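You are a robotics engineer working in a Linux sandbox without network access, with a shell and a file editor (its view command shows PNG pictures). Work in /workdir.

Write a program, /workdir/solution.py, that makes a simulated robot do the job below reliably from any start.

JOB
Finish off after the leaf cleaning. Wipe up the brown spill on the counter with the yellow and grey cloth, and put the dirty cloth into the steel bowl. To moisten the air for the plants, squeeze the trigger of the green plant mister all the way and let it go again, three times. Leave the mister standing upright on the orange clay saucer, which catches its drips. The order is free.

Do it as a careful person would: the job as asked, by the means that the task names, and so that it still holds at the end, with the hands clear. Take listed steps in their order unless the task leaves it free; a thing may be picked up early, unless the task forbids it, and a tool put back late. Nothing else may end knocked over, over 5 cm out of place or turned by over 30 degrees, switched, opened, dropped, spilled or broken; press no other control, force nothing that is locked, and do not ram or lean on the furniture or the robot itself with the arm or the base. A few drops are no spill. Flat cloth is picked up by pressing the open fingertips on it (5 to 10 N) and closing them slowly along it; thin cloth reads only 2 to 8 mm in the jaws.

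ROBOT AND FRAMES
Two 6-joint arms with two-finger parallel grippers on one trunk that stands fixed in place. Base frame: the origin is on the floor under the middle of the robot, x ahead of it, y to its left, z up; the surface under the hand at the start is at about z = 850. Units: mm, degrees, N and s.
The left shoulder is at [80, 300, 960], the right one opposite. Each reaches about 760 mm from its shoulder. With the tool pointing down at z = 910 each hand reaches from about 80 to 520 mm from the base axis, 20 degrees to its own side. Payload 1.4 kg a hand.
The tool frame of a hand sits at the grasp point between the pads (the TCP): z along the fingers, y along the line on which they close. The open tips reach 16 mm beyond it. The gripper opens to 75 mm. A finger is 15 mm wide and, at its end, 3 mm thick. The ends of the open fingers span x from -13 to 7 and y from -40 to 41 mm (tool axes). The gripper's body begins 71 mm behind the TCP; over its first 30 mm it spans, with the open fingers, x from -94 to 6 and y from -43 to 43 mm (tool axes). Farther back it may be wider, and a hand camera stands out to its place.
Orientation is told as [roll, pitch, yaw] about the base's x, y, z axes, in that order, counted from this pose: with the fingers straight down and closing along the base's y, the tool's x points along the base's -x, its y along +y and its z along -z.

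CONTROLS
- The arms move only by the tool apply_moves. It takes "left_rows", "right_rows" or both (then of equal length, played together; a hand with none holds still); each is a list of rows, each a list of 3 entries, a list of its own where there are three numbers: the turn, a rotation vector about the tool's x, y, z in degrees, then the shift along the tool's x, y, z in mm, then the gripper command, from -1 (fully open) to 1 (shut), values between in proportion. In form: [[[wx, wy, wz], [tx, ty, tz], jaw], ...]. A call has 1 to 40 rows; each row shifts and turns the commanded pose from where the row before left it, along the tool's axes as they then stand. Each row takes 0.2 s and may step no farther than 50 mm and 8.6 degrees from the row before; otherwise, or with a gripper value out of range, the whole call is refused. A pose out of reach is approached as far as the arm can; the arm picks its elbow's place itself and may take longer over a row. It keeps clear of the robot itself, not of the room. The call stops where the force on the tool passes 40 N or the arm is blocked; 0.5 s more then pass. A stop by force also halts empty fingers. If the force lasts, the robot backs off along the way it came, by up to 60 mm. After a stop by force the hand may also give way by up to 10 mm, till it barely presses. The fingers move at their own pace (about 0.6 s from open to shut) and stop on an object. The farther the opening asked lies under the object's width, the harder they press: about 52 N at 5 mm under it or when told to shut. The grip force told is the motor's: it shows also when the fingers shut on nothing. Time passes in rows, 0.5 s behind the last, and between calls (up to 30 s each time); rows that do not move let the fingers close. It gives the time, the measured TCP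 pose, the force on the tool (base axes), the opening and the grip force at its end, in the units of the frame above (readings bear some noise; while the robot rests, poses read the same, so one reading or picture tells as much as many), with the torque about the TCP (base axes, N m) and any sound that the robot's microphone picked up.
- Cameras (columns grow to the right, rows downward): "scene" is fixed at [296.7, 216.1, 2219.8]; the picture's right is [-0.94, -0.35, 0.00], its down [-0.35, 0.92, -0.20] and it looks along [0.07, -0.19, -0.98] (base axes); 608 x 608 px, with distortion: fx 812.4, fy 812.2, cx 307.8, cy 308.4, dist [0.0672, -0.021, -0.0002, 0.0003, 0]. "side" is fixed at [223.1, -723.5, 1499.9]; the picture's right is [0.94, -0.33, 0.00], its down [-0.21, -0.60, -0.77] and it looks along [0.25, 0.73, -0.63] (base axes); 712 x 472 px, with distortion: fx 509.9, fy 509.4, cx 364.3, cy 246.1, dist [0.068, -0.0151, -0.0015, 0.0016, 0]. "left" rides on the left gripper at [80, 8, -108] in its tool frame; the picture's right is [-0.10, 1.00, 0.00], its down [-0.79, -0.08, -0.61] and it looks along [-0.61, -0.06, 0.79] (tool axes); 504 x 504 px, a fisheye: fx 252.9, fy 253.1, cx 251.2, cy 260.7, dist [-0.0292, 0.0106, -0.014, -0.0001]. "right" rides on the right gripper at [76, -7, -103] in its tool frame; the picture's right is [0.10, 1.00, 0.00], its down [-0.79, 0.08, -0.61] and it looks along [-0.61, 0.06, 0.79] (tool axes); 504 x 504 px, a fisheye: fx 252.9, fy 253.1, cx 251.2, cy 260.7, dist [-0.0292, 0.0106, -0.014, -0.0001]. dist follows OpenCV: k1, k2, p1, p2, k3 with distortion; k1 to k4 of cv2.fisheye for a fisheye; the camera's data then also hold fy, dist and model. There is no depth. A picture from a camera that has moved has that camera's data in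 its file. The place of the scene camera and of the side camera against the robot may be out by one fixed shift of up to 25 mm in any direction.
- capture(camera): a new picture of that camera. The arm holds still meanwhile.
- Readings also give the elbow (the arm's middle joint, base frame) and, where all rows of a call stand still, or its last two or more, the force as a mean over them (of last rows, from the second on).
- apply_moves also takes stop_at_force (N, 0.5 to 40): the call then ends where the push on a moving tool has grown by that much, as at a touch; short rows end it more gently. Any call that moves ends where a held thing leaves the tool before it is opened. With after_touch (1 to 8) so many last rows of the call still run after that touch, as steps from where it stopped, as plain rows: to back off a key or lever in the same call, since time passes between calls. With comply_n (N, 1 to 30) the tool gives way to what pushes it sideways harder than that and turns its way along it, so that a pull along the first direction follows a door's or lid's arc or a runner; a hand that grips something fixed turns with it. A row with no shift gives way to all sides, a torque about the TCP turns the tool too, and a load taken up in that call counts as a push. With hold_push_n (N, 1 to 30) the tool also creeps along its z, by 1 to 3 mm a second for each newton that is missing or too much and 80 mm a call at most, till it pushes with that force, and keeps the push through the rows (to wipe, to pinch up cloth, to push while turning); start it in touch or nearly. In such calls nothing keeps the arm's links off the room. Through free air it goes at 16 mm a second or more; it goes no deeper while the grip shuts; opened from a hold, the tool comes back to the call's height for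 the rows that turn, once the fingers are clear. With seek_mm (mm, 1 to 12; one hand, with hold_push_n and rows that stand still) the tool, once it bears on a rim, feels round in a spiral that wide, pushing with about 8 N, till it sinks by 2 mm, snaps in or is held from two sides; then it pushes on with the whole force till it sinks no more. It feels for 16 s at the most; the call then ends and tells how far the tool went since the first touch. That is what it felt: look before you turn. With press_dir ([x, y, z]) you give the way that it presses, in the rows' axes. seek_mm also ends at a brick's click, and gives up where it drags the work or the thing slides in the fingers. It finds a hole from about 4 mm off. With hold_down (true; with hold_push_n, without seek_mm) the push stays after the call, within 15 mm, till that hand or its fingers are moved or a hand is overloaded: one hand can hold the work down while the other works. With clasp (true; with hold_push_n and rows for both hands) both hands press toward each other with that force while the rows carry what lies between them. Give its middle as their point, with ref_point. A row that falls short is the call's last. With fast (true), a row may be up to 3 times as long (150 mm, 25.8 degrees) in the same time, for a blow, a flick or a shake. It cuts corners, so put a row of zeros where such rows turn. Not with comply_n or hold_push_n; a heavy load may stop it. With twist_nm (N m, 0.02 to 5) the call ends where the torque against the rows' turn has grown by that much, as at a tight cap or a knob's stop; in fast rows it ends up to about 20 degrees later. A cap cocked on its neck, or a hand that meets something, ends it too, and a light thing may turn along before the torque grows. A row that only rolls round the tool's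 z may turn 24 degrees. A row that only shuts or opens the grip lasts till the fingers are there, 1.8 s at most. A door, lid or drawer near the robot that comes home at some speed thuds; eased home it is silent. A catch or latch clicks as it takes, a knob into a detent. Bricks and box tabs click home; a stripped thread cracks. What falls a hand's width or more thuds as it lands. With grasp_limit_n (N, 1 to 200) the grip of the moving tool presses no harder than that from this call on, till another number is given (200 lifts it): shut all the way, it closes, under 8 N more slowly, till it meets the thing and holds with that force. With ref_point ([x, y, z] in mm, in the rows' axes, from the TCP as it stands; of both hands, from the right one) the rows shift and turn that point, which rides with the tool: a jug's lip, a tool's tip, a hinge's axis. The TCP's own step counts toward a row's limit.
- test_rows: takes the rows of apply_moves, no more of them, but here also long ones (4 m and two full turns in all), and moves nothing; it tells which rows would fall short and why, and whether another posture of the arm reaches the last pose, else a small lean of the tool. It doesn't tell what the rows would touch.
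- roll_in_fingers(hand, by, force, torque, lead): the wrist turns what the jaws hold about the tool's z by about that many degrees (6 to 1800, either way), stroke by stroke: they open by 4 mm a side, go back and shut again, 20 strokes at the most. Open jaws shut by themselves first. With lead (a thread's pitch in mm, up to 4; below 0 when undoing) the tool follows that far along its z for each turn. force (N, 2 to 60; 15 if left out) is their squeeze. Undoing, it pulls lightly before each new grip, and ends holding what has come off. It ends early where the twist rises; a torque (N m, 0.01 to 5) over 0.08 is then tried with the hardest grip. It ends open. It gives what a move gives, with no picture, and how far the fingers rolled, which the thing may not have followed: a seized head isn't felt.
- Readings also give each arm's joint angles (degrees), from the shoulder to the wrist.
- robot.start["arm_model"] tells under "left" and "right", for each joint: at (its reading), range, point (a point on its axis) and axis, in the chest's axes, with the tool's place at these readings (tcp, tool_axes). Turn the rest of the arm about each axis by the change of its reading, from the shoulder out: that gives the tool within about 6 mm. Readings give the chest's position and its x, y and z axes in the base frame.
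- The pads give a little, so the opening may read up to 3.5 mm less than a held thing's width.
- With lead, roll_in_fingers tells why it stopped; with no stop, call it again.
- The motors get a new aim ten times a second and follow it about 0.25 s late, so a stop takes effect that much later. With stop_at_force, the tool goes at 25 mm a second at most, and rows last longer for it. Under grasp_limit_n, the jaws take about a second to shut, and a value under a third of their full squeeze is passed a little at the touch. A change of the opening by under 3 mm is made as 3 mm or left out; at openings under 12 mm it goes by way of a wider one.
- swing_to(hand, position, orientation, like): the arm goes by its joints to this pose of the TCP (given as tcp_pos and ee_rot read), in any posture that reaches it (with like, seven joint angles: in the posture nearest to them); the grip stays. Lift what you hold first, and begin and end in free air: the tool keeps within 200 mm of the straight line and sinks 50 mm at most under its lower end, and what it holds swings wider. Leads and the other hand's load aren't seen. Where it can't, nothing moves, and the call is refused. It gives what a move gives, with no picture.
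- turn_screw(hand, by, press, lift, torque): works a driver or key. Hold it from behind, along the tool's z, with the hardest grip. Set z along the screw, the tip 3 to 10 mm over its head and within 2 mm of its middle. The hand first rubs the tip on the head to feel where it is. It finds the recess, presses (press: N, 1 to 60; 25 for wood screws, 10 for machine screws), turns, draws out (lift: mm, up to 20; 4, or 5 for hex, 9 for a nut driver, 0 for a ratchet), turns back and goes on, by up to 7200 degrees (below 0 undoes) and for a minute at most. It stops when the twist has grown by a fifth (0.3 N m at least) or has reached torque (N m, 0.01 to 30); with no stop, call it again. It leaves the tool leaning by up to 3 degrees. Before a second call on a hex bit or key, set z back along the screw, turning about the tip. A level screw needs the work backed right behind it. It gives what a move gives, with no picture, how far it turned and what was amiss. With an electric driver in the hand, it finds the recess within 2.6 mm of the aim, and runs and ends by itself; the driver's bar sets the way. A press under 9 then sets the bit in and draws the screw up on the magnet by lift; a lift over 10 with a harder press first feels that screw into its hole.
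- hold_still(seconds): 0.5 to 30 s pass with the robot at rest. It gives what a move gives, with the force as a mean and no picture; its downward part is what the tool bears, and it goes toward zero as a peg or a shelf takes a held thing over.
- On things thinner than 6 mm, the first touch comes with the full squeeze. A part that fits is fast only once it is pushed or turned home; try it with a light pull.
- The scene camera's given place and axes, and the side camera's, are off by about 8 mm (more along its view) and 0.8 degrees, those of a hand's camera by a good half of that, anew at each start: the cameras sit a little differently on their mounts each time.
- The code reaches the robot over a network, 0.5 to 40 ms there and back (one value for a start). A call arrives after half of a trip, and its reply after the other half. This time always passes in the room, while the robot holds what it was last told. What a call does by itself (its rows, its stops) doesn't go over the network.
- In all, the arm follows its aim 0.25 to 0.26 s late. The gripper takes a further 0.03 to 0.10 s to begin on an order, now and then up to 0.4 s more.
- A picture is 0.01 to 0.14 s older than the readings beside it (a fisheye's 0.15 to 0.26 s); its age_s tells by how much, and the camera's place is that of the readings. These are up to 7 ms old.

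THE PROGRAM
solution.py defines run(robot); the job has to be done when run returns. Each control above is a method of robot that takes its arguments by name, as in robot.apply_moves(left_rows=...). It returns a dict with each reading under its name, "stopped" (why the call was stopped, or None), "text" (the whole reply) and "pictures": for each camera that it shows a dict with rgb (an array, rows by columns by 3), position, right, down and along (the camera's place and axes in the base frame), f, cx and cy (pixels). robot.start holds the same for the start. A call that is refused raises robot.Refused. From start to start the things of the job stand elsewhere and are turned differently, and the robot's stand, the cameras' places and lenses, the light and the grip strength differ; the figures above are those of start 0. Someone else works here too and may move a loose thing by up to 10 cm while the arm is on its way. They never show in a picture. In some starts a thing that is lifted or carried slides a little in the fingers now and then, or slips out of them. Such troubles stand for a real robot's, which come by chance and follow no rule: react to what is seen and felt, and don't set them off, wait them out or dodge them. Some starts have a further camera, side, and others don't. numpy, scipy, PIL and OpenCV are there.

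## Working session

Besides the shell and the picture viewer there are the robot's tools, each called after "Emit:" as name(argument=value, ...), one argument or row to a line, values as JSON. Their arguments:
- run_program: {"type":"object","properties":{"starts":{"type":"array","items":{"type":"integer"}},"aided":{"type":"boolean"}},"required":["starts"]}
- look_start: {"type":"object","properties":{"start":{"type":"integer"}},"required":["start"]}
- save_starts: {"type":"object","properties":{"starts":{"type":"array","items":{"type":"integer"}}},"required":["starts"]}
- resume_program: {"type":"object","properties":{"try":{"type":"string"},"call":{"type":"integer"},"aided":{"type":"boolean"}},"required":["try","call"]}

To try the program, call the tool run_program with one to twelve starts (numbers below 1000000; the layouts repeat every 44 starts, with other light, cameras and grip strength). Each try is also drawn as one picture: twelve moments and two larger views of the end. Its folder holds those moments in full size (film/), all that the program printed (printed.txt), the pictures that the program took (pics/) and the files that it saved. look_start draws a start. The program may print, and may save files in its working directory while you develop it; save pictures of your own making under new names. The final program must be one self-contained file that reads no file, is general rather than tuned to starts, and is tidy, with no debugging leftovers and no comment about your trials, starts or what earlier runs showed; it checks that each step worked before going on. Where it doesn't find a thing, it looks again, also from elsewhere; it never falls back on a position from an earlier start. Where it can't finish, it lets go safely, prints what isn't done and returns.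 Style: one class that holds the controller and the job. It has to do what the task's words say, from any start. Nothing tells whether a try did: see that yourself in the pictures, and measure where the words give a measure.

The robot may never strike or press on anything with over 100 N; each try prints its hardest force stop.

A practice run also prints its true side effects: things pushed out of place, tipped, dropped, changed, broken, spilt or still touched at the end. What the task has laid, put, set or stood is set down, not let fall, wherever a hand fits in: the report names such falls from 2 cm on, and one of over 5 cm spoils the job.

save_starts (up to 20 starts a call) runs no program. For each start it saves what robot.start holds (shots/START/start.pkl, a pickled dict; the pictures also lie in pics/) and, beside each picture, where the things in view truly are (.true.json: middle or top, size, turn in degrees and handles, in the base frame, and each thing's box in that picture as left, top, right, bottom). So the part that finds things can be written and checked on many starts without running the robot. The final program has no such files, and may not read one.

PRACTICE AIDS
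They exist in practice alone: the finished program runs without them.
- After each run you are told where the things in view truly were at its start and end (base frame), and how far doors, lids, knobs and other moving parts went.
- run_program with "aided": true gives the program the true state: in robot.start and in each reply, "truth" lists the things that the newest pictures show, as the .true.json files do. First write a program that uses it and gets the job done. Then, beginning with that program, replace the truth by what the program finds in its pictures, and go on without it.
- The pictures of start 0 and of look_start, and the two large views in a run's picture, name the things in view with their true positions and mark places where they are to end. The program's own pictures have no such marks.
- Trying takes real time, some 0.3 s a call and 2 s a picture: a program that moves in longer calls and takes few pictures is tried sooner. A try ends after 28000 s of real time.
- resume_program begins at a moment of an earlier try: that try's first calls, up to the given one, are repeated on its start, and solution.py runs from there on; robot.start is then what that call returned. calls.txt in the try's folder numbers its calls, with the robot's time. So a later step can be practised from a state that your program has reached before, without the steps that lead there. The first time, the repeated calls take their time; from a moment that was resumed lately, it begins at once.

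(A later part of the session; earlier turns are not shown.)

Emit:
run_program(
  starts=[46,47,48,49,50,51,52,54],
  aided=true,
)

```text
start 46: the program ran to its end; ended at 215 s after 165 calls; force stops 0; side effects: none; picture: runs/022_start46/film.png
truly, at the start (base frame, mm): microfibre cloth middle [457.0, 140.0, 856.0], its own corners [[582.0, 62.0, 853.0], [598.0, 129.0, 858.0], [346.0, 79.0, 859.0], [323.0, 67.0, 854.0]], 57% lying open; steel mixing bowl middle [431.0, -269.0, 912.0], turned 7.0 degrees; trigger of the mister middle [660.0, 29.0, 1030.0], turned to -0.0 degrees (shut 0.0, open 20.0); plant mister middle [660.0, -10.0, 931.0], turned -90.0 degrees; plant saucer middle [810.0, -165.0, 864.0], turned 155.0 degrees; mid-height leaf at the front of the middle plant middle [543.0, 401.0, 1011.0], turned to 0.0 degrees (shut 0.0, open 55.0); low leaf at the front right of the left plant middle [380.0, 559.0, 952.0], turned to 0.5 degrees (shut 0.0, open 55.0); dark leaf of the left plant middle [501.0, 513.0, 1040.0], turned to 0.8 degrees (shut 0.0, open 55.0); largest low leaf at the front of the middle plant middle [560.0, 436.0, 988.0], turned to 0.0 degrees (shut 0.0, open 55.0); wilted leaf middle [608.0, 370.0, 975.0], turned -90.0 degrees; mid-height leaf at the front right of the left pla middle [439.0, 581.0, 1027.0], turned to 0.0 degrees (shut 0.0, open 55.0); high leaf at the front of the middle plant middle [569.0, 471.0, 1029.0], turned to 0.1 degrees (shut 0.0, open 55.0); stalk of the mid-height leaf at the front of the m middle [595.0, 429.0, 1003.0], turned to 0.1 degrees (shut 0.0, open -45.0); second largest low leaf at the front of the middle middle [578.0, 463.0, 982.0], turned to -0.0 degrees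 (shut 0.0, open 55.0); mid-height leaf at the front right of the middle p middle [624.0, 360.0, 1004.0], turned to 0.3 degrees (shut 0.0, open 55.0); stalk of the largest low leaf at the front of the  middle [602.0, 438.0, 979.0], turned to 0.0 degrees (shut 0.0, open -45.0)
truly, at the end (base frame, mm): microfibre cloth middle [413.0, -261.0, 886.0], its own corners [[386.0, -275.0, 857.0], [381.0, -322.0, 886.0], [392.0, -262.0, 863.0], [389.0, -271.0, 857.0]], 17% lying open; steel mixing bowl middle [431.0, -269.0, 912.0], turned 7.0 degrees; trigger of the mister middle [801.0, -129.0, 1038.0], turned to -0.0 degrees (shut 0.0, open 20.0); plant mister middle [802.0, -168.0, 939.0], turned -89.0 degrees; plant saucer middle [810.0, -165.0, 864.0], turned 155.0 degrees; low leaf at the front right of the left plant middle [380.0, 559.0, 952.0], turned to 0.5 degrees (shut 0.0, open 55.0); dark leaf of the left plant middle [501.0, 513.0, 1040.0], turned to 0.8 degrees (shut 0.0, open 55.0); mid-height leaf at the front of the middle plant middle [543.0, 401.0, 1011.0], turned to 0.0 degrees (shut 0.0, open 55.0); mid-height leaf at the front right of the left pla middle [439.0, 581.0, 1027.0], turned to 0.0 degrees (shut 0.0, open 55.0); largest low leaf at the front of the middle plant middle [560.0, 436.0, 988.0], turned to 0.0 degrees (shut 0.0, open 55.0); smaller high leaf at the front of the left plant middle [386.0, 633.0, 1077.0], turned to 0.1 degrees (shut 0.0, open 55.0); high leaf at the front of the middle plant middle [569.0, 471.0, 1029.0], turned to 0.1 degrees (shut 0.0, open 55.0); second largest low leaf at the front of the middle middle [578.0, 463.0, 982.0], turned to -0.0 degrees (shut 0.0, open 55.0); wilted leaf middle [608.0, 370.0, 975.0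], turned -90.0 degrees; stalk of the mid-height leaf at the front of the m middle [595.0, 429.0, 1003.0], turned to 0.1 degrees (shut 0.0, open -45.0); larger high leaf at the front of the left plant middle [472.0, 638.0, 1076.0], turned to 0.3 degrees (shut 0.0, open 55.0)
truly, parts that move: trigger of the mister turns from 0 (shut) to 20 (open) degrees: -0 at the start, -0 to 20 on the way, -0 at the end; mid-height leaf at the front of the middle plant turns from 0 (shut) to 55 (open) degrees: 0 at the start, 0 to 0 on the way, 0 at the end; low leaf at the front right of the left plant turns from 0 (shut) to 55 (open) degrees: 0.5 at the start, 0.5 to 0.5 on the way, 0.5 at the end; dark leaf of the left plant turns from 0 (shut) to 55 (open) degrees: 0.8 at the start, 0.8 to 0.8 on the way, 0.8 at the end; largest low leaf at the front of the middle plant turns from 0 (shut) to 55 (open) degrees: 0 at the start, 0 to 0 on the way, 0 at the end; mid-height leaf at the front right of the left pla turns from 0 (shut) to 55 (open) degrees: 0 at the start, 0 to 0 on the way, 0 at the end; high leaf at the front of the middle plant turns from 0 (shut) to 55 (open) degrees: 0.1 at the start, 0.1 to 0.1 on the way, 0.1 at the end; stalk of the mid-height leaf at the front of the m turns from 0 (shut) to -45 (open) degrees: 0.1 at the start, 0.1 to 0.1 on the way, 0.1 at the end
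calls 165 t 214.4 cpu 18 clicks 3 stops [] reach [] heard []

start 47: the program ran to its end; ended at 208 s after 159 calls; force stops 0; side effects: none; picture: runs/022_start47/film.png
truly, at the start (base frame, mm): microfibre cloth middle [457.0, 190.0, 856.0], its own corners [[582.0, 112.0, 853.0], [598.0, 179.0, 858.0], [346.0, 129.0, 859.0], [323.0, 117.0, 854.0]], 57% lying open; steel mixing bowl middle [450.0, -220.0, 912.0], turned -90.0 degrees; trigger of the mister middle [660.0, 79.0, 1030.0], turned to -0.0 degrees (shut 0.0, open 20.0); plant mister middle [660.0, 40.0, 931.0], turned -90.0 degrees; plant saucer middle [756.0, -255.0, 864.0], turned 93.0 degrees; mid-height leaf at the front of the middle plant middle [543.0, 451.0, 1011.0], turned to 0.0 degrees (shut 0.0, open 55.0); wilted leaf middle [608.0, 420.0, 975.0], turned -90.0 degrees; largest low leaf at the front of the middle plant middle [560.0, 486.0, 988.0], turned to 0.0 degrees (shut 0.0, open 55.0); low leaf at the front right of the left plant middle [380.0, 609.0, 952.0], turned to 0.5 degrees (shut 0.0, open 55.0); long leaf of the back plant middle [630.0, 280.0, 1054.0], turned to 0.4 degrees (shut 0.0, open 55.0); dark leaf of the left plant middle [501.0, 563.0, 1040.0], turned to 0.8 degrees (shut 0.0, open 55.0); mid-height leaf at the front right of the middle p middle [624.0, 410.0, 1004.0], turned to 0.3 degrees (shut 0.0, open 55.0); stalk of the mid-height leaf at the front of the m middle [595.0, 479.0, 1003.0], turned to 0.1 degrees (shut 0.0, open -45.0); high leaf at the front of the middle plant middle [569.0, 521.0, 1029.0], turned to 0.1 degrees (shut 0.0, open 55.0); second largest low leaf at the front of the middle middle [578.0, 513.0,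 982.0], turned to -0.0 degrees (shut 0.0, open 55.0); mid-height leaf at the front right of the left pla middle [439.0, 631.0, 1027.0], turned to 0.0 degrees (shut 0.0, open 55.0)
truly, at the end (base frame, mm): microfibre cloth middle [437.0, -224.0, 884.0], its own corners [[397.0, -259.0, 871.0], [461.0, -262.0, 859.0], [398.0, -193.0, 862.0], [368.0, -209.0, 891.0]], 18% lying open; steel mixing bowl middle [450.0, -220.0, 912.0], turned -90.0 degrees; trigger of the mister middle [740.0, -220.0, 1038.0], turned to -0.0 degrees (shut 0.0, open 20.0); plant mister middle [753.0, -256.0, 939.0], turned -69.0 degrees; plant saucer middle [756.0, -255.0, 864.0], turned 93.0 degrees; mid-height leaf at the front of the middle plant middle [543.0, 451.0, 1011.0], turned to 0.0 degrees (shut 0.0, open 55.0); dark leaf of the left plant middle [501.0, 563.0, 1040.0], turned to 0.8 degrees (shut 0.0, open 55.0); low leaf at the front right of the left plant middle [380.0, 609.0, 952.0], turned to 0.5 degrees (shut 0.0, open 55.0); mid-height leaf at the front right of the left pla middle [439.0, 631.0, 1027.0], turned to 0.0 degrees (shut 0.0, open 55.0); high leaf at the front of the middle plant middle [569.0, 521.0, 1029.0], turned to 0.1 degrees (shut 0.0, open 55.0); wilted leaf middle [608.0, 420.0, 975.0], turned -90.0 degrees; stalk of the mid-height leaf at the front of the m middle [595.0, 479.0, 1003.0], turned to 0.1 degrees (shut 0.0, open -45.0); second largest low leaf at the front of the middle middle [578.0, 513.0, 982.0], turned to -0.0 degrees (shut 0.0, open 55.0); smaller high leaf at the front of the left plant middle [386.0, 683.0, 1077.0], turned to 0.1 degrees (shut 0.0, open 55.0); mid-height leaf at the front right of the middle p middle [624.0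, 410.0, 1004.0], turned to 0.3 degrees (shut 0.0, open 55.0); stalk of the largest low leaf at the front of the  middle [602.0, 488.0, 979.0], turned to 0.0 degrees (shut 0.0, open -45.0)
truly, parts that move: trigger of the mister turns from 0 (shut) to 20 (open) degrees: -0 at the start, -0 to 20 on the way, -0 at the end; mid-height leaf at the front of the middle plant turns from 0 (shut) to 55 (open) degrees: 0 at the start, 0 to 0 on the way, 0 at the end; largest low leaf at the front of the middle plant turns from 0 (shut) to 55 (open) degrees: 0 at the start, 0 to 0 on the way, 0 at the end; low leaf at the front right of the left plant turns from 0 (shut) to 55 (open) degrees: 0.5 at the start, 0.5 to 0.5 on the way, 0.5 at the end; long leaf of the back plant turns from 0 (shut) to 55 (open) degrees: 0.4 at the start, 0.4 to 0.4 on the way, 0.4 at the end; dark leaf of the left plant turns from 0 (shut) to 55 (open) degrees: 0.8 at the start, 0.8 to 0.8 on the way, 0.8 at the end; mid-height leaf at the front right of the middle p turns from 0 (shut) to 55 (open) degrees: 0.3 at the start, 0.3 to 0.3 on the way, 0.3 at the end; stalk of the mid-height leaf at the front of the m turns from 0 (shut) to -45 (open) degrees: 0.1 at the start, 0.1 to 0.1 on the way, 0.1 at the end
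calls 159 t 207.9 cpu 16 clicks 3 stops [] reach [] heard []

start 48: the program ran to its end; ended at 229 s after 169 calls; force stops 0; side effects: none; picture: runs/022_start48/film.png
truly, at the start (base frame, mm): microfibre cloth middle [457.0, 190.0, 856.0], its own corners [[582.0, 112.0, 853.0], [598.0, 179.0, 858.0], [346.0, 129.0, 859.0], [323.0, 117.0, 854.0]], 57% lying open; steel mixing bowl middle [418.0, -194.0, 912.0], turned -5.0 degrees; trigger of the mister middle [660.0, 79.0, 1030.0], turned to -0.0 degrees (shut 0.0, open 20.0); plant mister middle [660.0, 40.0, 931.0], turned -90.0 degrees; plant saucer middle [743.0, -140.0, 864.0], turned -28.0 degrees; wilted leaf middle [608.0, 420.0, 975.0], turned -90.0 degrees; mid-height leaf at the front of the middle plant middle [543.0, 451.0, 1011.0], turned to 0.0 degrees (shut 0.0, open 55.0); largest low leaf at the front of the middle plant middle [560.0, 486.0, 988.0], turned to 0.0 degrees (shut 0.0, open 55.0); mid-height leaf at the front right of the middle p middle [624.0, 410.0, 1004.0], turned to 0.3 degrees (shut 0.0, open 55.0); long leaf of the back plant middle [630.0, 280.0, 1054.0], turned to 0.4 degrees (shut 0.0, open 55.0); stalk of the mid-height leaf at the front of the m middle [595.0, 479.0, 1003.0], turned to 0.1 degrees (shut 0.0, open -45.0); stalk of the largest low leaf at the front of the  middle [602.0, 488.0, 979.0], turned to 0.0 degrees (shut 0.0, open -45.0); second largest low leaf at the front of the middle middle [578.0, 513.0, 982.0], turned to -0.0 degrees (shut 0.0, open 55.0); smallest low leaf at the front of the middle plant middle [621.0, 470.0, 984.0], turned to 0.0 degrees (shut 0.0, open 55.0); stalk of the mid-height leaf at the front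 right of middle [635.0, 451.0, 989.0], turned to 0.0 degrees (shut 0.0, open -45.0); stalk of the smallest low leaf at the front of the middle [631.0, 478.0, 973.0], turned to -0.0 degrees (shut 0.0, open 45.0)
truly, at the end (base frame, mm): microfibre cloth middle [387.0, -195.0, 888.0], its own corners [[391.0, -260.0, 876.0], [424.0, -229.0, 865.0], [348.0, -173.0, 885.0], [373.0, -182.0, 857.0]], 17% lying open; steel mixing bowl middle [418.0, -194.0, 912.0], turned -5.0 degrees; trigger of the mister middle [728.0, -93.0, 1038.0], turned to -0.0 degrees (shut 0.0, open 20.0); plant mister middle [737.0, -131.0, 939.0], turned -77.0 degrees; plant saucer middle [743.0, -140.0, 864.0], turned -28.0 degrees; mid-height leaf at the front of the middle plant middle [543.0, 451.0, 1011.0], turned to 0.0 degrees (shut 0.0, open 55.0); dark leaf of the left plant middle [501.0, 563.0, 1040.0], turned to 0.8 degrees (shut 0.0, open 55.0); low leaf at the front right of the left plant middle [380.0, 609.0, 952.0], turned to 0.5 degrees (shut 0.0, open 55.0); mid-height leaf at the front right of the left pla middle [439.0, 631.0, 1027.0], turned to 0.0 degrees (shut 0.0, open 55.0); wilted leaf middle [608.0, 420.0, 975.0], turned -90.0 degrees; high leaf at the front of the middle plant middle [569.0, 521.0, 1029.0], turned to 0.1 degrees (shut 0.0, open 55.0); mid-height leaf at the front right of the middle p middle [624.0, 410.0, 1004.0], turned to 0.3 degrees (shut 0.0, open 55.0); smaller high leaf at the front of the left plant middle [386.0, 683.0, 1077.0], turned to 0.1 degrees (shut 0.0, open 55.0); long leaf of the back plant middle [630.0, 280.0, 1054.0], turned to 0.4 degrees (shut 0.0, open 55.0); high leaf at the front right of the middle plant middle [635.0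, 455.0, 1031.0], turned to 0.0 degrees (shut 0.0, open 55.0); high leaf at the front left of the middle plant middle [622.0, 510.0, 1027.0], turned to 0.0 degrees (shut 0.0, open 55.0)
truly, parts that move: trigger of the mister turns from 0 (shut) to 20 (open) degrees: -0 at the start, -0 to 20 on the way, -0 at the end; mid-height leaf at the front of the middle plant turns from 0 (shut) to 55 (open) degrees: 0 at the start, 0 to 0 on the way, 0 at the end; largest low leaf at the front of the middle plant turns from 0 (shut) to 55 (open) degrees: 0 at the start, 0 to 0 on the way, 0 at the end; mid-height leaf at the front right of the middle p turns from 0 (shut) to 55 (open) degrees: 0.3 at the start, 0.3 to 0.3 on the way, 0.3 at the end; long leaf of the back plant turns from 0 (shut) to 55 (open) degrees: 0.4 at the start, 0.4 to 0.4 on the way, 0.4 at the end; stalk of the mid-height leaf at the front of the m turns from 0 (shut) to -45 (open) degrees: 0.1 at the start, 0.1 to 0.1 on the way, 0.1 at the end; stalk of the largest low leaf at the front of the  turns from 0 (shut) to -45 (open) degrees: 0 at the start, 0 to 0 on the way, 0 at the end; second largest low leaf at the front of the middle turns from 0 (shut) to 55 (open) degrees: -0 at the start, -0 to -0 on the way, -0 at the end
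calls 169 t 228.9 cpu 19 clicks 3 stops [] reach [] heard []

start 49: the program ran to its end; ended at 198 s after 154 calls; force stops 0; side effects: none; picture: runs/022_start49/film.png
truly, at the start (base frame, mm): microfibre cloth middle [457.0, 140.0, 856.0], its own corners [[582.0, 62.0, 853.0], [598.0, 129.0, 858.0], [346.0, 79.0, 859.0], [323.0, 67.0, 854.0]], 57% lying open; steel mixing bowl middle [419.0, -259.0, 912.0], turned -177.0 degrees; trigger of the mister middle [660.0, 29.0, 1030.0], turned to -0.0 degrees (shut 0.0, open 20.0); plant mister middle [660.0, -10.0, 931.0], turned -90.0 degrees; plant saucer middle [725.0, -223.0, 864.0], turned -51.0 degrees; mid-height leaf at the front of the middle plant middle [543.0, 401.0, 1011.0], turned to 0.0 degrees (shut 0.0, open 55.0); low leaf at the front right of the left plant middle [380.0, 559.0, 952.0], turned to 0.5 degrees (shut 0.0, open 55.0); dark leaf of the left plant middle [501.0, 513.0, 1040.0], turned to 0.8 degrees (shut 0.0, open 55.0); largest low leaf at the front of the middle plant middle [560.0, 436.0, 988.0], turned to 0.0 degrees (shut 0.0, open 55.0); wilted leaf middle [608.0, 370.0, 975.0], turned -90.0 degrees; mid-height leaf at the front right of the left pla middle [439.0, 581.0, 1027.0], turned to 0.0 degrees (shut 0.0, open 55.0); high leaf at the front of the middle plant middle [569.0, 471.0, 1029.0], turned to 0.1 degrees (shut 0.0, open 55.0); stalk of the mid-height leaf at the front of the m middle [595.0, 429.0, 1003.0], turned to 0.1 degrees (shut 0.0, open -45.0); second largest low leaf at the front of the middle middle [578.0, 463.0, 982.0], turned to -0.0 degrees (shut 0.0, open 55.0); mid-height leaf at the front right of the middle p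 middle [624.0, 360.0, 1004.0], turned to 0.3 degrees (shut 0.0, open 55.0); stalk of the largest low leaf at the front of the  middle [602.0, 438.0, 979.0], turned to 0.0 degrees (shut 0.0, open -45.0)
truly, at the end (base frame, mm): microfibre cloth middle [414.0, -259.0, 884.0], its own corners [[401.0, -310.0, 859.0], [415.0, -269.0, 856.0], [363.0, -250.0, 859.0], [376.0, -227.0, 857.0]], 17% lying open; steel mixing bowl middle [419.0, -259.0, 912.0], turned -177.0 degrees; trigger of the mister middle [743.0, -194.0, 1038.0], turned to -0.0 degrees (shut 0.0, open 20.0); plant mister middle [728.0, -229.0, 939.0], turned -114.0 degrees; plant saucer middle [725.0, -223.0, 864.0], turned -51.0 degrees; low leaf at the front right of the left plant middle [380.0, 559.0, 952.0], turned to 0.5 degrees (shut 0.0, open 55.0); dark leaf of the left plant middle [501.0, 513.0, 1040.0], turned to 0.8 degrees (shut 0.0, open 55.0); mid-height leaf at the front of the middle plant middle [543.0, 401.0, 1011.0], turned to 0.0 degrees (shut 0.0, open 55.0); mid-height leaf at the front right of the left pla middle [439.0, 581.0, 1027.0], turned to 0.0 degrees (shut 0.0, open 55.0); smaller high leaf at the front of the left plant middle [386.0, 633.0, 1077.0], turned to 0.1 degrees (shut 0.0, open 55.0); largest low leaf at the front of the middle plant middle [560.0, 436.0, 988.0], turned to 0.0 degrees (shut 0.0, open 55.0); high leaf at the front of the middle plant middle [569.0, 471.0, 1029.0], turned to 0.1 degrees (shut 0.0, open 55.0); second largest low leaf at the front of the middle middle [578.0, 463.0, 982.0], turned to -0.0 degrees (shut 0.0, open 55.0); stalk of the mid-height leaf at the front of the m middle [595.0, 429.0, 1003.0], turned to 0.1 degrees (shut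 0.0, open -45.0); wilted leaf middle [608.0, 370.0, 975.0], turned -90.0 degrees; stalk of the largest low leaf at the front of the  middle [602.0, 438.0, 979.0], turned to 0.0 degrees (shut 0.0, open -45.0)
truly, parts that move: trigger of the mister turns from 0 (shut) to 20 (open) degrees: -0 at the start, -0 to 20 on the way, -0 at the end; mid-height leaf at the front of the middle plant turns from 0 (shut) to 55 (open) degrees: 0 at the start, 0 to 0 on the way, 0 at the end; low leaf at the front right of the left plant turns from 0 (shut) to 55 (open) degrees: 0.5 at the start, 0.5 to 0.5 on the way, 0.5 at the end; dark leaf of the left plant turns from 0 (shut) to 55 (open) degrees: 0.8 at the start, 0.8 to 0.8 on the way, 0.8 at the end; largest low leaf at the front of the middle plant turns from 0 (shut) to 55 (open) degrees: 0 at the start, 0 to 0 on the way, 0 at the end; mid-height leaf at the front right of the left pla turns from 0 (shut) to 55 (open) degrees: 0 at the start, 0 to 0 on the way, 0 at the end; high leaf at the front of the middle plant turns from 0 (shut) to 55 (open) degrees: 0.1 at the start, 0.1 to 0.1 on the way, 0.1 at the end; stalk of the mid-height leaf at the front of the m turns from 0 (shut) to -45 (open) degrees: 0.1 at the start, 0.1 to 0.1 on the way, 0.1 at the end
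calls 154 t 197.1 cpu 17 clicks 3 stops [] reach [] heard []

start 50: the program ran to its end; ended at 204 s after 160 calls; force stops 0; side effects: none; picture: runs/022_start50/film.png
truly, at the start (base frame, mm): microfibre cloth middle [457.0, 140.0, 856.0], its own corners [[582.0, 62.0, 853.0], [598.0, 129.0, 858.0], [346.0, 79.0, 859.0], [323.0, 67.0, 854.0]], 57% lying open; steel mixing bowl middle [443.0, -239.0, 912.0], turned -93.0 degrees; trigger of the mister middle [660.0, 29.0, 1030.0], turned to -0.0 degrees (shut 0.0, open 20.0); plant mister middle [660.0, -10.0, 931.0], turned -90.0 degrees; plant saucer middle [785.0, -216.0, 864.0], turned 122.0 degrees; mid-height leaf at the front of the middle plant middle [543.0, 401.0, 1011.0], turned to 0.0 degrees (shut 0.0, open 55.0); low leaf at the front right of the left plant middle [380.0, 559.0, 952.0], turned to 0.5 degrees (shut 0.0, open 55.0); dark leaf of the left plant middle [501.0, 513.0, 1040.0], turned to 0.8 degrees (shut 0.0, open 55.0); largest low leaf at the front of the middle plant middle [560.0, 436.0, 988.0], turned to 0.0 degrees (shut 0.0, open 55.0); wilted leaf middle [608.0, 370.0, 975.0], turned -90.0 degrees; mid-height leaf at the front right of the left pla middle [439.0, 581.0, 1027.0], turned to 0.0 degrees (shut 0.0, open 55.0); high leaf at the front of the middle plant middle [569.0, 471.0, 1029.0], turned to 0.1 degrees (shut 0.0, open 55.0); stalk of the mid-height leaf at the front of the m middle [595.0, 429.0, 1003.0], turned to 0.1 degrees (shut 0.0, open -45.0); second largest low leaf at the front of the middle middle [578.0, 463.0, 982.0], turned to -0.0 degrees (shut 0.0, open 55.0); mid-height leaf at the front right of the middle p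 middle [624.0, 360.0, 1004.0], turned to 0.3 degrees (shut 0.0, open 55.0); long leaf of the back plant middle [630.0, 230.0, 1054.0], turned to 0.4 degrees (shut 0.0, open 55.0)
truly, at the end (base frame, mm): microfibre cloth middle [431.0, -229.0, 883.0], its own corners [[405.0, -287.0, 864.0], [410.0, -283.0, 865.0], [391.0, -173.0, 891.0], [405.0, -192.0, 862.0]], 19% lying open; steel mixing bowl middle [443.0, -239.0, 912.0], turned -93.0 degrees; trigger of the mister middle [786.0, -177.0, 1038.0], turned to -0.0 degrees (shut 0.0, open 20.0); plant mister middle [786.0, -216.0, 939.0], turned -91.0 degrees; plant saucer middle [785.0, -216.0, 864.0], turned 122.0 degrees; low leaf at the front right of the left plant middle [380.0, 559.0, 952.0], turned to 0.5 degrees (shut 0.0, open 55.0); dark leaf of the left plant middle [501.0, 513.0, 1040.0], turned to 0.8 degrees (shut 0.0, open 55.0); mid-height leaf at the front of the middle plant middle [543.0, 401.0, 1011.0], turned to 0.0 degrees (shut 0.0, open 55.0); mid-height leaf at the front right of the left pla middle [439.0, 581.0, 1027.0], turned to 0.0 degrees (shut 0.0, open 55.0); largest low leaf at the front of the middle plant middle [560.0, 436.0, 988.0], turned to 0.0 degrees (shut 0.0, open 55.0); smaller high leaf at the front of the left plant middle [386.0, 633.0, 1077.0], turned to 0.1 degrees (shut 0.0, open 55.0); high leaf at the front of the middle plant middle [569.0, 471.0, 1029.0], turned to 0.1 degrees (shut 0.0, open 55.0); wilted leaf middle [608.0, 370.0, 975.0], turned -90.0 degrees; second largest low leaf at the front of the middle middle [578.0, 463.0, 982.0], turned to -0.0 degrees (shut 0.0, open 55.0); stalk of the mid-height leaf at the front of the m middle [595.0, 429.0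, 1003.0], turned to 0.1 degrees (shut 0.0, open -45.0); larger high leaf at the front of the left plant middle [472.0, 638.0, 1076.0], turned to 0.3 degrees (shut 0.0, open 55.0)
truly, parts that move: trigger of the mister turns from 0 (shut) to 20 (open) degrees: -0 at the start, -0 to 20 on the way, -0 at the end; mid-height leaf at the front of the middle plant turns from 0 (shut) to 55 (open) degrees: 0 at the start, 0 to 0 on the way, 0 at the end; low leaf at the front right of the left plant turns from 0 (shut) to 55 (open) degrees: 0.5 at the start, 0.5 to 0.5 on the way, 0.5 at the end; dark leaf of the left plant turns from 0 (shut) to 55 (open) degrees: 0.8 at the start, 0.8 to 0.8 on the way, 0.8 at the end; largest low leaf at the front of the middle plant turns from 0 (shut) to 55 (open) degrees: 0 at the start, 0 to 0 on the way, 0 at the end; mid-height leaf at the front right of the left pla turns from 0 (shut) to 55 (open) degrees: 0 at the start, 0 to 0 on the way, 0 at the end; high leaf at the front of the middle plant turns from 0 (shut) to 55 (open) degrees: 0.1 at the start, 0.1 to 0.1 on the way, 0.1 at the end; stalk of the mid-height leaf at the front of the m turns from 0 (shut) to -45 (open) degrees: 0.1 at the start, 0.1 to 0.1 on the way, 0.1 at the end
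calls 160 t 203.9 cpu 18 clicks 3 stops [] reach [] heard []

start 51: the program ran to its end; ended at 204 s after 155 calls; force stops 0; side effects: none; picture: runs/022_start51/film.png
truly, at the start (base frame, mm): microfibre cloth middle [457.0, 190.0, 856.0], its own corners [[582.0, 112.0, 853.0], [598.0, 179.0, 858.0], [346.0, 129.0, 859.0], [323.0, 117.0, 854.0]], 57% lying open; steel mixing bowl middle [417.0, -207.0, 912.0], turned 84.0 degrees; trigger of the mister middle [660.0, 79.0, 1030.0], turned to -0.0 degrees (shut 0.0, open 20.0); plant mister middle [660.0, 40.0, 931.0], turned -90.0 degrees; plant saucer middle [741.0, -194.0, 864.0], turned 81.0 degrees; mid-height leaf at the front of the middle plant middle [543.0, 451.0, 1011.0], turned to 0.0 degrees (shut 0.0, open 55.0); wilted leaf middle [608.0, 420.0, 975.0], turned -90.0 degrees; largest low leaf at the front of the middle plant middle [560.0, 486.0, 988.0], turned to 0.0 degrees (shut 0.0, open 55.0); mid-height leaf at the front right of the middle p middle [624.0, 410.0, 1004.0], turned to 0.3 degrees (shut 0.0, open 55.0); long leaf of the back plant middle [630.0, 280.0, 1054.0], turned to 0.4 degrees (shut 0.0, open 55.0); stalk of the mid-height leaf at the front of the m middle [595.0, 479.0, 1003.0], turned to 0.1 degrees (shut 0.0, open -45.0); stalk of the largest low leaf at the front of the  middle [602.0, 488.0, 979.0], turned to 0.0 degrees (shut 0.0, open -45.0); second largest low leaf at the front of the middle middle [578.0, 513.0, 982.0], turned to -0.0 degrees (shut 0.0, open 55.0); smallest low leaf at the front of the middle plant middle [621.0, 470.0, 984.0], turned to 0.0 degrees (shut 0.0, open 55.0); stalk of the mid-height leaf at the front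 right of middle [635.0, 451.0, 989.0], turned to 0.0 degrees (shut 0.0, open -45.0); stalk of the smallest low leaf at the front of the middle [631.0, 478.0, 973.0], turned to -0.0 degrees (shut 0.0, open 45.0)
truly, at the end (base frame, mm): microfibre cloth middle [402.0, -215.0, 885.0], its own corners [[384.0, -249.0, 858.0], [403.0, -211.0, 859.0], [331.0, -192.0, 901.0], [335.0, -185.0, 890.0]], 16% lying open; steel mixing bowl middle [417.0, -207.0, 912.0], turned 84.0 degrees; trigger of the mister middle [746.0, -159.0, 1038.0], turned to -0.0 degrees (shut 0.0, open 20.0); plant mister middle [739.0, -197.0, 939.0], turned -101.0 degrees; plant saucer middle [741.0, -194.0, 864.0], turned 81.0 degrees; mid-height leaf at the front of the middle plant middle [543.0, 451.0, 1011.0], turned to 0.0 degrees (shut 0.0, open 55.0); dark leaf of the left plant middle [501.0, 563.0, 1040.0], turned to 0.8 degrees (shut 0.0, open 55.0); low leaf at the front right of the left plant middle [380.0, 609.0, 952.0], turned to 0.5 degrees (shut 0.0, open 55.0); mid-height leaf at the front right of the left pla middle [439.0, 631.0, 1027.0], turned to 0.0 degrees (shut 0.0, open 55.0); high leaf at the front of the middle plant middle [569.0, 521.0, 1029.0], turned to 0.1 degrees (shut 0.0, open 55.0); wilted leaf middle [608.0, 420.0, 975.0], turned -90.0 degrees; stalk of the mid-height leaf at the front of the m middle [595.0, 479.0, 1003.0], turned to 0.1 degrees (shut 0.0, open -45.0); second largest low leaf at the front of the middle middle [578.0, 513.0, 982.0], turned to -0.0 degrees (shut 0.0, open 55.0); mid-height leaf at the front right of the middle p middle [624.0, 410.0, 1004.0], turned to 0.3 degrees (shut 0.0, open 55.0); long leaf of the back plant middle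 [630.0, 280.0, 1054.0], turned to 0.4 degrees (shut 0.0, open 55.0); stalk of the largest low leaf at the front of the  middle [602.0, 488.0, 979.0], turned to 0.0 degrees (shut 0.0, open -45.0)
truly, parts that move: trigger of the mister turns from 0 (shut) to 20 (open) degrees: -0 at the start, -0 to 20 on the way, -0 at the end; mid-height leaf at the front of the middle plant turns from 0 (shut) to 55 (open) degrees: 0 at the start, 0 to 0 on the way, 0 at the end; largest low leaf at the front of the middle plant turns from 0 (shut) to 55 (open) degrees: 0 at the start, 0 to 0 on the way, 0 at the end; mid-height leaf at the front right of the middle p turns from 0 (shut) to 55 (open) degrees: 0.3 at the start, 0.3 to 0.3 on the way, 0.3 at the end; long leaf of the back plant turns from 0 (shut) to 55 (open) degrees: 0.4 at the start, 0.4 to 0.4 on the way, 0.4 at the end; stalk of the mid-height leaf at the front of the m turns from 0 (shut) to -45 (open) degrees: 0.1 at the start, 0.1 to 0.1 on the way, 0.1 at the end; stalk of the largest low leaf at the front of the  turns from 0 (shut) to -45 (open) degrees: 0 at the start, 0 to 0 on the way, 0 at the end; second largest low leaf at the front of the middle turns from 0 (shut) to 55 (open) degrees: -0 at the start, -0 to -0 on the way, -0 at the end
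calls 155 t 203.8 cpu 17 clicks 3 stops [] reach [] heard []

start 52: the program ran to its end; ended at 217 s after 170 calls; force stops 0; side effects: none; picture: runs/022_start52/film.png
truly, at the start (base frame, mm): microfibre cloth middle [457.0, 190.0, 856.0], its own corners [[582.0, 112.0, 853.0], [598.0, 179.0, 858.0], [346.0, 129.0, 859.0], [323.0, 117.0, 854.0]], 57% lying open; steel mixing bowl middle [412.0, -197.0, 912.0], turned 179.0 degrees; trigger of the mister middle [660.0, 79.0, 1030.0], turned to -0.0 degrees (shut 0.0, open 20.0); plant mister middle [660.0, 40.0, 931.0], turned -90.0 degrees; plant saucer middle [732.0, -234.0, 864.0], turned 68.0 degrees; mid-height leaf at the front of the middle plant middle [543.0, 451.0, 1011.0], turned to 0.0 degrees (shut 0.0, open 55.0); wilted leaf middle [608.0, 420.0, 975.0], turned -90.0 degrees; largest low leaf at the front of the middle plant middle [560.0, 486.0, 988.0], turned to 0.0 degrees (shut 0.0, open 55.0); mid-height leaf at the front right of the middle p middle [624.0, 410.0, 1004.0], turned to 0.3 degrees (shut 0.0, open 55.0); long leaf of the back plant middle [630.0, 280.0, 1054.0], turned to 0.4 degrees (shut 0.0, open 55.0); stalk of the mid-height leaf at the front of the m middle [595.0, 479.0, 1003.0], turned to 0.1 degrees (shut 0.0, open -45.0); stalk of the largest low leaf at the front of the  middle [602.0, 488.0, 979.0], turned to 0.0 degrees (shut 0.0, open -45.0); second largest low leaf at the front of the middle middle [578.0, 513.0, 982.0], turned to -0.0 degrees (shut 0.0, open 55.0); smallest low leaf at the front of the middle plant middle [621.0, 470.0, 984.0], turned to 0.0 degrees (shut 0.0, open 55.0); stalk of the mid-height leaf at the front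 right of middle [635.0, 451.0, 989.0], turned to 0.0 degrees (shut 0.0, open -45.0); stalk of the smallest low leaf at the front of the middle [631.0, 478.0, 973.0], turned to -0.0 degrees (shut 0.0, open 45.0)
truly, at the end (base frame, mm): microfibre cloth middle [388.0, -198.0, 885.0], its own corners [[387.0, -189.0, 866.0], [378.0, -225.0, 868.0], [342.0, -228.0, 880.0], [357.0, -234.0, 870.0]], 19% lying open; steel mixing bowl middle [412.0, -197.0, 912.0], turned 179.0 degrees; trigger of the mister middle [721.0, -192.0, 1038.0], turned to -0.0 degrees (shut 0.0, open 20.0); plant mister middle [731.0, -230.0, 939.0], turned -76.0 degrees; plant saucer middle [732.0, -234.0, 864.0], turned 69.0 degrees; mid-height leaf at the front of the middle plant middle [543.0, 451.0, 1011.0], turned to 0.0 degrees (shut 0.0, open 55.0); dark leaf of the left plant middle [501.0, 563.0, 1040.0], turned to 0.8 degrees (shut 0.0, open 55.0); largest low leaf at the front of the middle plant middle [560.0, 486.0, 988.0], turned to 0.0 degrees (shut 0.0, open 55.0); wilted leaf middle [608.0, 420.0, 975.0], turned -90.0 degrees; high leaf at the front of the middle plant middle [569.0, 521.0, 1029.0], turned to 0.1 degrees (shut 0.0, open 55.0); stalk of the mid-height leaf at the front of the m middle [595.0, 479.0, 1003.0], turned to 0.1 degrees (shut 0.0, open -45.0); second largest low leaf at the front of the middle middle [578.0, 513.0, 982.0], turned to -0.0 degrees (shut 0.0, open 55.0); mid-height leaf at the front right of the middle p middle [624.0, 410.0, 1004.0], turned to 0.3 degrees (shut 0.0, open 55.0); long leaf of the back plant middle [630.0, 279.0, 1054.0], turned to 0.3 degrees (shut 0.0, open 55.0); stalk of the high leaf at the front of the middle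  middle [609.0, 504.0, 1004.0], turned to 0.0 degrees (shut 0.0, open -45.0); high leaf at the front right of the middle plant middle [635.0, 455.0, 1031.0], turned to 0.0 degrees (shut 0.0, open 55.0)
truly, parts that move: trigger of the mister turns from 0 (shut) to 20 (open) degrees: -0 at the start, -0 to 20 on the way, -0 at the end; mid-height leaf at the front of the middle plant turns from 0 (shut) to 55 (open) degrees: 0 at the start, 0 to 0 on the way, 0 at the end; largest low leaf at the front of the middle plant turns from 0 (shut) to 55 (open) degrees: 0 at the start, 0 to 0 on the way, 0 at the end; mid-height leaf at the front right of the middle p turns from 0 (shut) to 55 (open) degrees: 0.3 at the start, 0.3 to 0.3 on the way, 0.3 at the end; long leaf of the back plant turns from 0 (shut) to 55 (open) degrees: 0.4 at the start, 0.3 to 4.1 on the way, 0.3 at the end; stalk of the mid-height leaf at the front of the m turns from 0 (shut) to -45 (open) degrees: 0.1 at the start, 0.1 to 0.1 on the way, 0.1 at the end; stalk of the largest low leaf at the front of the  turns from 0 (shut) to -45 (open) degrees: 0 at the start, 0 to 0 on the way, 0 at the end; second largest low leaf at the front of the middle turns from 0 (shut) to 55 (open) degrees: -0 at the start, -0 to -0 on the way, -0 at the end
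calls 170 t 216.4 cpu 16 clicks 3 stops [] reach [] heard []

start 54: the program ran to its end; ended at 200 s after 155 calls; force stops 0; side effects: none; picture: runs/022_start54/film.png
truly, at the start (base frame, mm): microfibre cloth middle [457.0, 140.0, 856.0], its own corners [[582.0, 62.0, 853.0], [598.0, 129.0, 858.0], [346.0, 79.0, 859.0], [323.0, 67.0, 854.0]], 57% lying open; steel mixing bowl middle [465.0, -271.0, 912.0], turned 93.0 degrees; trigger of the mister middle [660.0, 29.0, 1030.0], turned to -0.0 degrees (shut 0.0, open 20.0); plant mister middle [660.0, -10.0, 931.0], turned -90.0 degrees; plant saucer middle [793.0, -214.0, 864.0], turned 162.0 degrees; mid-height leaf at the front of the middle plant middle [543.0, 401.0, 1011.0], turned to 0.0 degrees (shut 0.0, open 55.0); low leaf at the front right of the left plant middle [380.0, 559.0, 952.0], turned to 0.5 degrees (shut 0.0, open 55.0); dark leaf of the left plant middle [501.0, 513.0, 1040.0], turned to 0.8 degrees (shut 0.0, open 55.0); largest low leaf at the front of the middle plant middle [560.0, 436.0, 988.0], turned to 0.0 degrees (shut 0.0, open 55.0); wilted leaf middle [608.0, 370.0, 975.0], turned -90.0 degrees; mid-height leaf at the front right of the left pla middle [439.0, 581.0, 1027.0], turned to 0.0 degrees (shut 0.0, open 55.0); high leaf at the front of the middle plant middle [569.0, 471.0, 1029.0], turned to 0.1 degrees (shut 0.0, open 55.0); stalk of the mid-height leaf at the front of the m middle [595.0, 429.0, 1003.0], turned to 0.1 degrees (shut 0.0, open -45.0); second largest low leaf at the front of the middle middle [578.0, 463.0, 982.0], turned to -0.0 degrees (shut 0.0, open 55.0); mid-height leaf at the front right of the middle p middle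 [624.0, 360.0, 1004.0], turned to 0.3 degrees (shut 0.0, open 55.0); stalk of the largest low leaf at the front of the  middle [602.0, 438.0, 979.0], turned to 0.0 degrees (shut 0.0, open -45.0)
truly, at the end (base frame, mm): microfibre cloth middle [453.0, -281.0, 885.0], its own corners [[421.0, -289.0, 857.0], [449.0, -303.0, 857.0], [405.0, -225.0, 880.0], [423.0, -257.0, 856.0]], 18% lying open; steel mixing bowl middle [465.0, -271.0, 912.0], turned 93.0 degrees; trigger of the mister middle [791.0, -171.0, 1038.0], turned to -0.0 degrees (shut 0.0, open 20.0); plant mister middle [795.0, -209.0, 939.0], turned -84.0 degrees; plant saucer middle [793.0, -214.0, 864.0], turned 162.0 degrees; dark leaf of the left plant middle [501.0, 513.0, 1040.0], turned to 0.8 degrees (shut 0.0, open 55.0); low leaf at the front right of the left plant middle [380.0, 559.0, 952.0], turned to 0.5 degrees (shut 0.0, open 55.0); mid-height leaf at the front of the middle plant middle [543.0, 401.0, 1011.0], turned to 0.0 degrees (shut 0.0, open 55.0); mid-height leaf at the front right of the left pla middle [439.0, 581.0, 1027.0], turned to 0.0 degrees (shut 0.0, open 55.0); high leaf at the front of the middle plant middle [569.0, 471.0, 1029.0], turned to 0.1 degrees (shut 0.0, open 55.0); second largest low leaf at the front of the middle middle [578.0, 463.0, 982.0], turned to -0.0 degrees (shut 0.0, open 55.0); wilted leaf middle [608.0, 370.0, 975.0], turned -90.0 degrees; stalk of the mid-height leaf at the front of the m middle [595.0, 429.0, 1003.0], turned to 0.1 degrees (shut 0.0, open -45.0); stalk of the largest low leaf at the front of the  middle [602.0, 438.0, 979.0], turned to 0.0 degrees (shut 0.0, open -45.0); stalk of the high leaf at the front of the middle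  middle [609.0, 454.0, 1004.0], turned to 0.0 degrees (shut 0.0, open -45.0); mid-height leaf at the front right of the middle p middle [624.0, 360.0, 1004.0], turned to 0.3 degrees (shut 0.0, open 55.0)
truly, parts that move: trigger of the mister turns from 0 (shut) to 20 (open) degrees: -0 at the start, -0 to 20 on the way, -0 at the end; mid-height leaf at the front of the middle plant turns from 0 (shut) to 55 (open) degrees: 0 at the start, 0 to 0 on the way, 0 at the end; low leaf at the front right of the left plant turns from 0 (shut) to 55 (open) degrees: 0.5 at the start, 0.5 to 0.5 on the way, 0.5 at the end; dark leaf of the left plant turns from 0 (shut) to 55 (open) degrees: 0.8 at the start, 0.8 to 0.8 on the way, 0.8 at the end; largest low leaf at the front of the middle plant turns from 0 (shut) to 55 (open) degrees: 0 at the start, 0 to 0 on the way, 0 at the end; mid-height leaf at the front right of the left pla turns from 0 (shut) to 55 (open) degrees: 0 at the start, 0 to 0 on the way, 0 at the end; high leaf at the front of the middle plant turns from 0 (shut) to 55 (open) degrees: 0.1 at the start, 0.1 to 0.1 on the way, 0.1 at the end; stalk of the mid-height leaf at the front of the m turns from 0 (shut) to -45 (open) degrees: 0.1 at the start, 0.1 to 0.1 on the way, 0.1 at the end
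calls 155 t 200.0 cpu 16 clicks 3 stops [] reach [] heard []
```

```bash
cd /workdir && python dev/sm.py 022; grep -h -E "pressed|pinched|spill_left" runs/022*/notes.txt | head -60
```

```text
022_start46 calls 165 approaches 2 lifts 1 pinches 2
022_start47 calls 159 approaches 2 lifts 1 pinches 2
022_start48 calls 169 approaches 4 lifts 1 pinches 2
022_start49 calls 154 approaches 2 lifts 1 pinches 2
022_start50 calls 160 approaches 2 lifts 1 pinches 2
022_start51 calls 155 approaches 2 lifts 1 pinches 2
022_start52 calls 170 approaches 3 lifts 1 pinches 2
022_start54 calls 155 approaches 2 lifts 1 pinches 2
   pressed [-2.6  1.6 -0.3] [474.8 139.1 874. ] -7.0 24.11585143698759
   pinched 8.2 [ 0.6 -0.  -0.6]
#132 spill_left -> (0.0 0.0)
   pressed [-2.1 -2.1 -1. ] [458.1  59.2 873.1] -7.0 36.6007122642966
   pinched 9.7 [-0.1  0.  -0.9]
   pressed [-0.2  1.2  0.2] [448.2 220.8 883. ] -7.0 23.902044259187026
   pinched 9.6 [0.  0.3 0.6]
#126 spill_left -> (0.0 0.0)
   pressed [-2.6 -2.3 -1.1] [451.8 144.4 872.6] -6.494684677713099 37.27551798122618
   pinched 9.3 [-2.4 -1.3 -2. ]
   pressed [-3.7  1.1 -6.3] [489.4 232.4 859.2] -7.0 16.16964339880173
   pinched 8.4 [-3.  -0.4 -7.5]
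#135 spill_left -> (0.0 0.0)
   pressed [-0.4 -0.5 -0.8] [419.1 142.1 869.9] -6.524493922173295 42.50486365927168
   pinched 11.8 [ 0.4  0.9 -1. ]
   pressed [-2.4  1.2 -0.2] [435.8 144.2 875.2] -7.0 26.173586759590407
   pinched 8.3 [-0.3 -0.3 -1.8]
#122 spill_left -> (0.0 0.0)
   pressed [-0.3  1.6 -0.6] [463.7  78.8 877.9] -6.884968474255397 49.06050607487144
   pinched 11.5 [-0.7  2.8 -0.8]
   pressed [-4.3  1.  -0.9] [459.2 154.8 867.7] -7.0 25.4740146607877
   pinched 8.8 [-0.9 -1.5 -1.2]
#128 spill_left -> (0.0 0.0)
   pressed [ 1.1  1.  -0.5] [426.9  96.  879.2] -6.946047079671264 49.36651753758219
   pinched 9.8 [-0.6  0.8 -1.6]
   pressed [-4.3  1.1 -0.7] [449.8 224.6 870.4] -7.0 19.5606441195534
   pinched 9.1 [-2.1 -0.7 -1.1]
#122 spill_left -> (0.0 0.0)
   pressed [-2.2 -2.2 -0.8] [436.9 144.2 874.9] -6.041079183201734 43.097184340120336
   pinched 8.7 [-0.5 -1.4 -0.5]
   pressed [-6.1  2.4 -7. ] [528.9 212.5 863.8] -7.0 13.604275946944599
   pinched 7.2 [-5.6  2.4 -9.6]
#137 spill_left -> (0.0 0.0)
   pressed [-1.8 -1.8 -0.8] [434.6 153.7 870.8] -6.027968296483553 40.66201210671096
   pinched 9.0 [ 1.7  1.8 -0.8]
   pressed [-6.2  2.  -1.9] [443.1 159.8 862.8] -7.0 26.033911127176346
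   pinched 9.3 [-3.  -1.1 -2.2]
#122 spill_left -> (0.0 0.0)
   pressed [-4.6 -4.9 -1.4] [450.7  78.  865.8] -7.0 34.955506332496434
   pinched 12.5 [-4.1 -2.7 -2.2]
```

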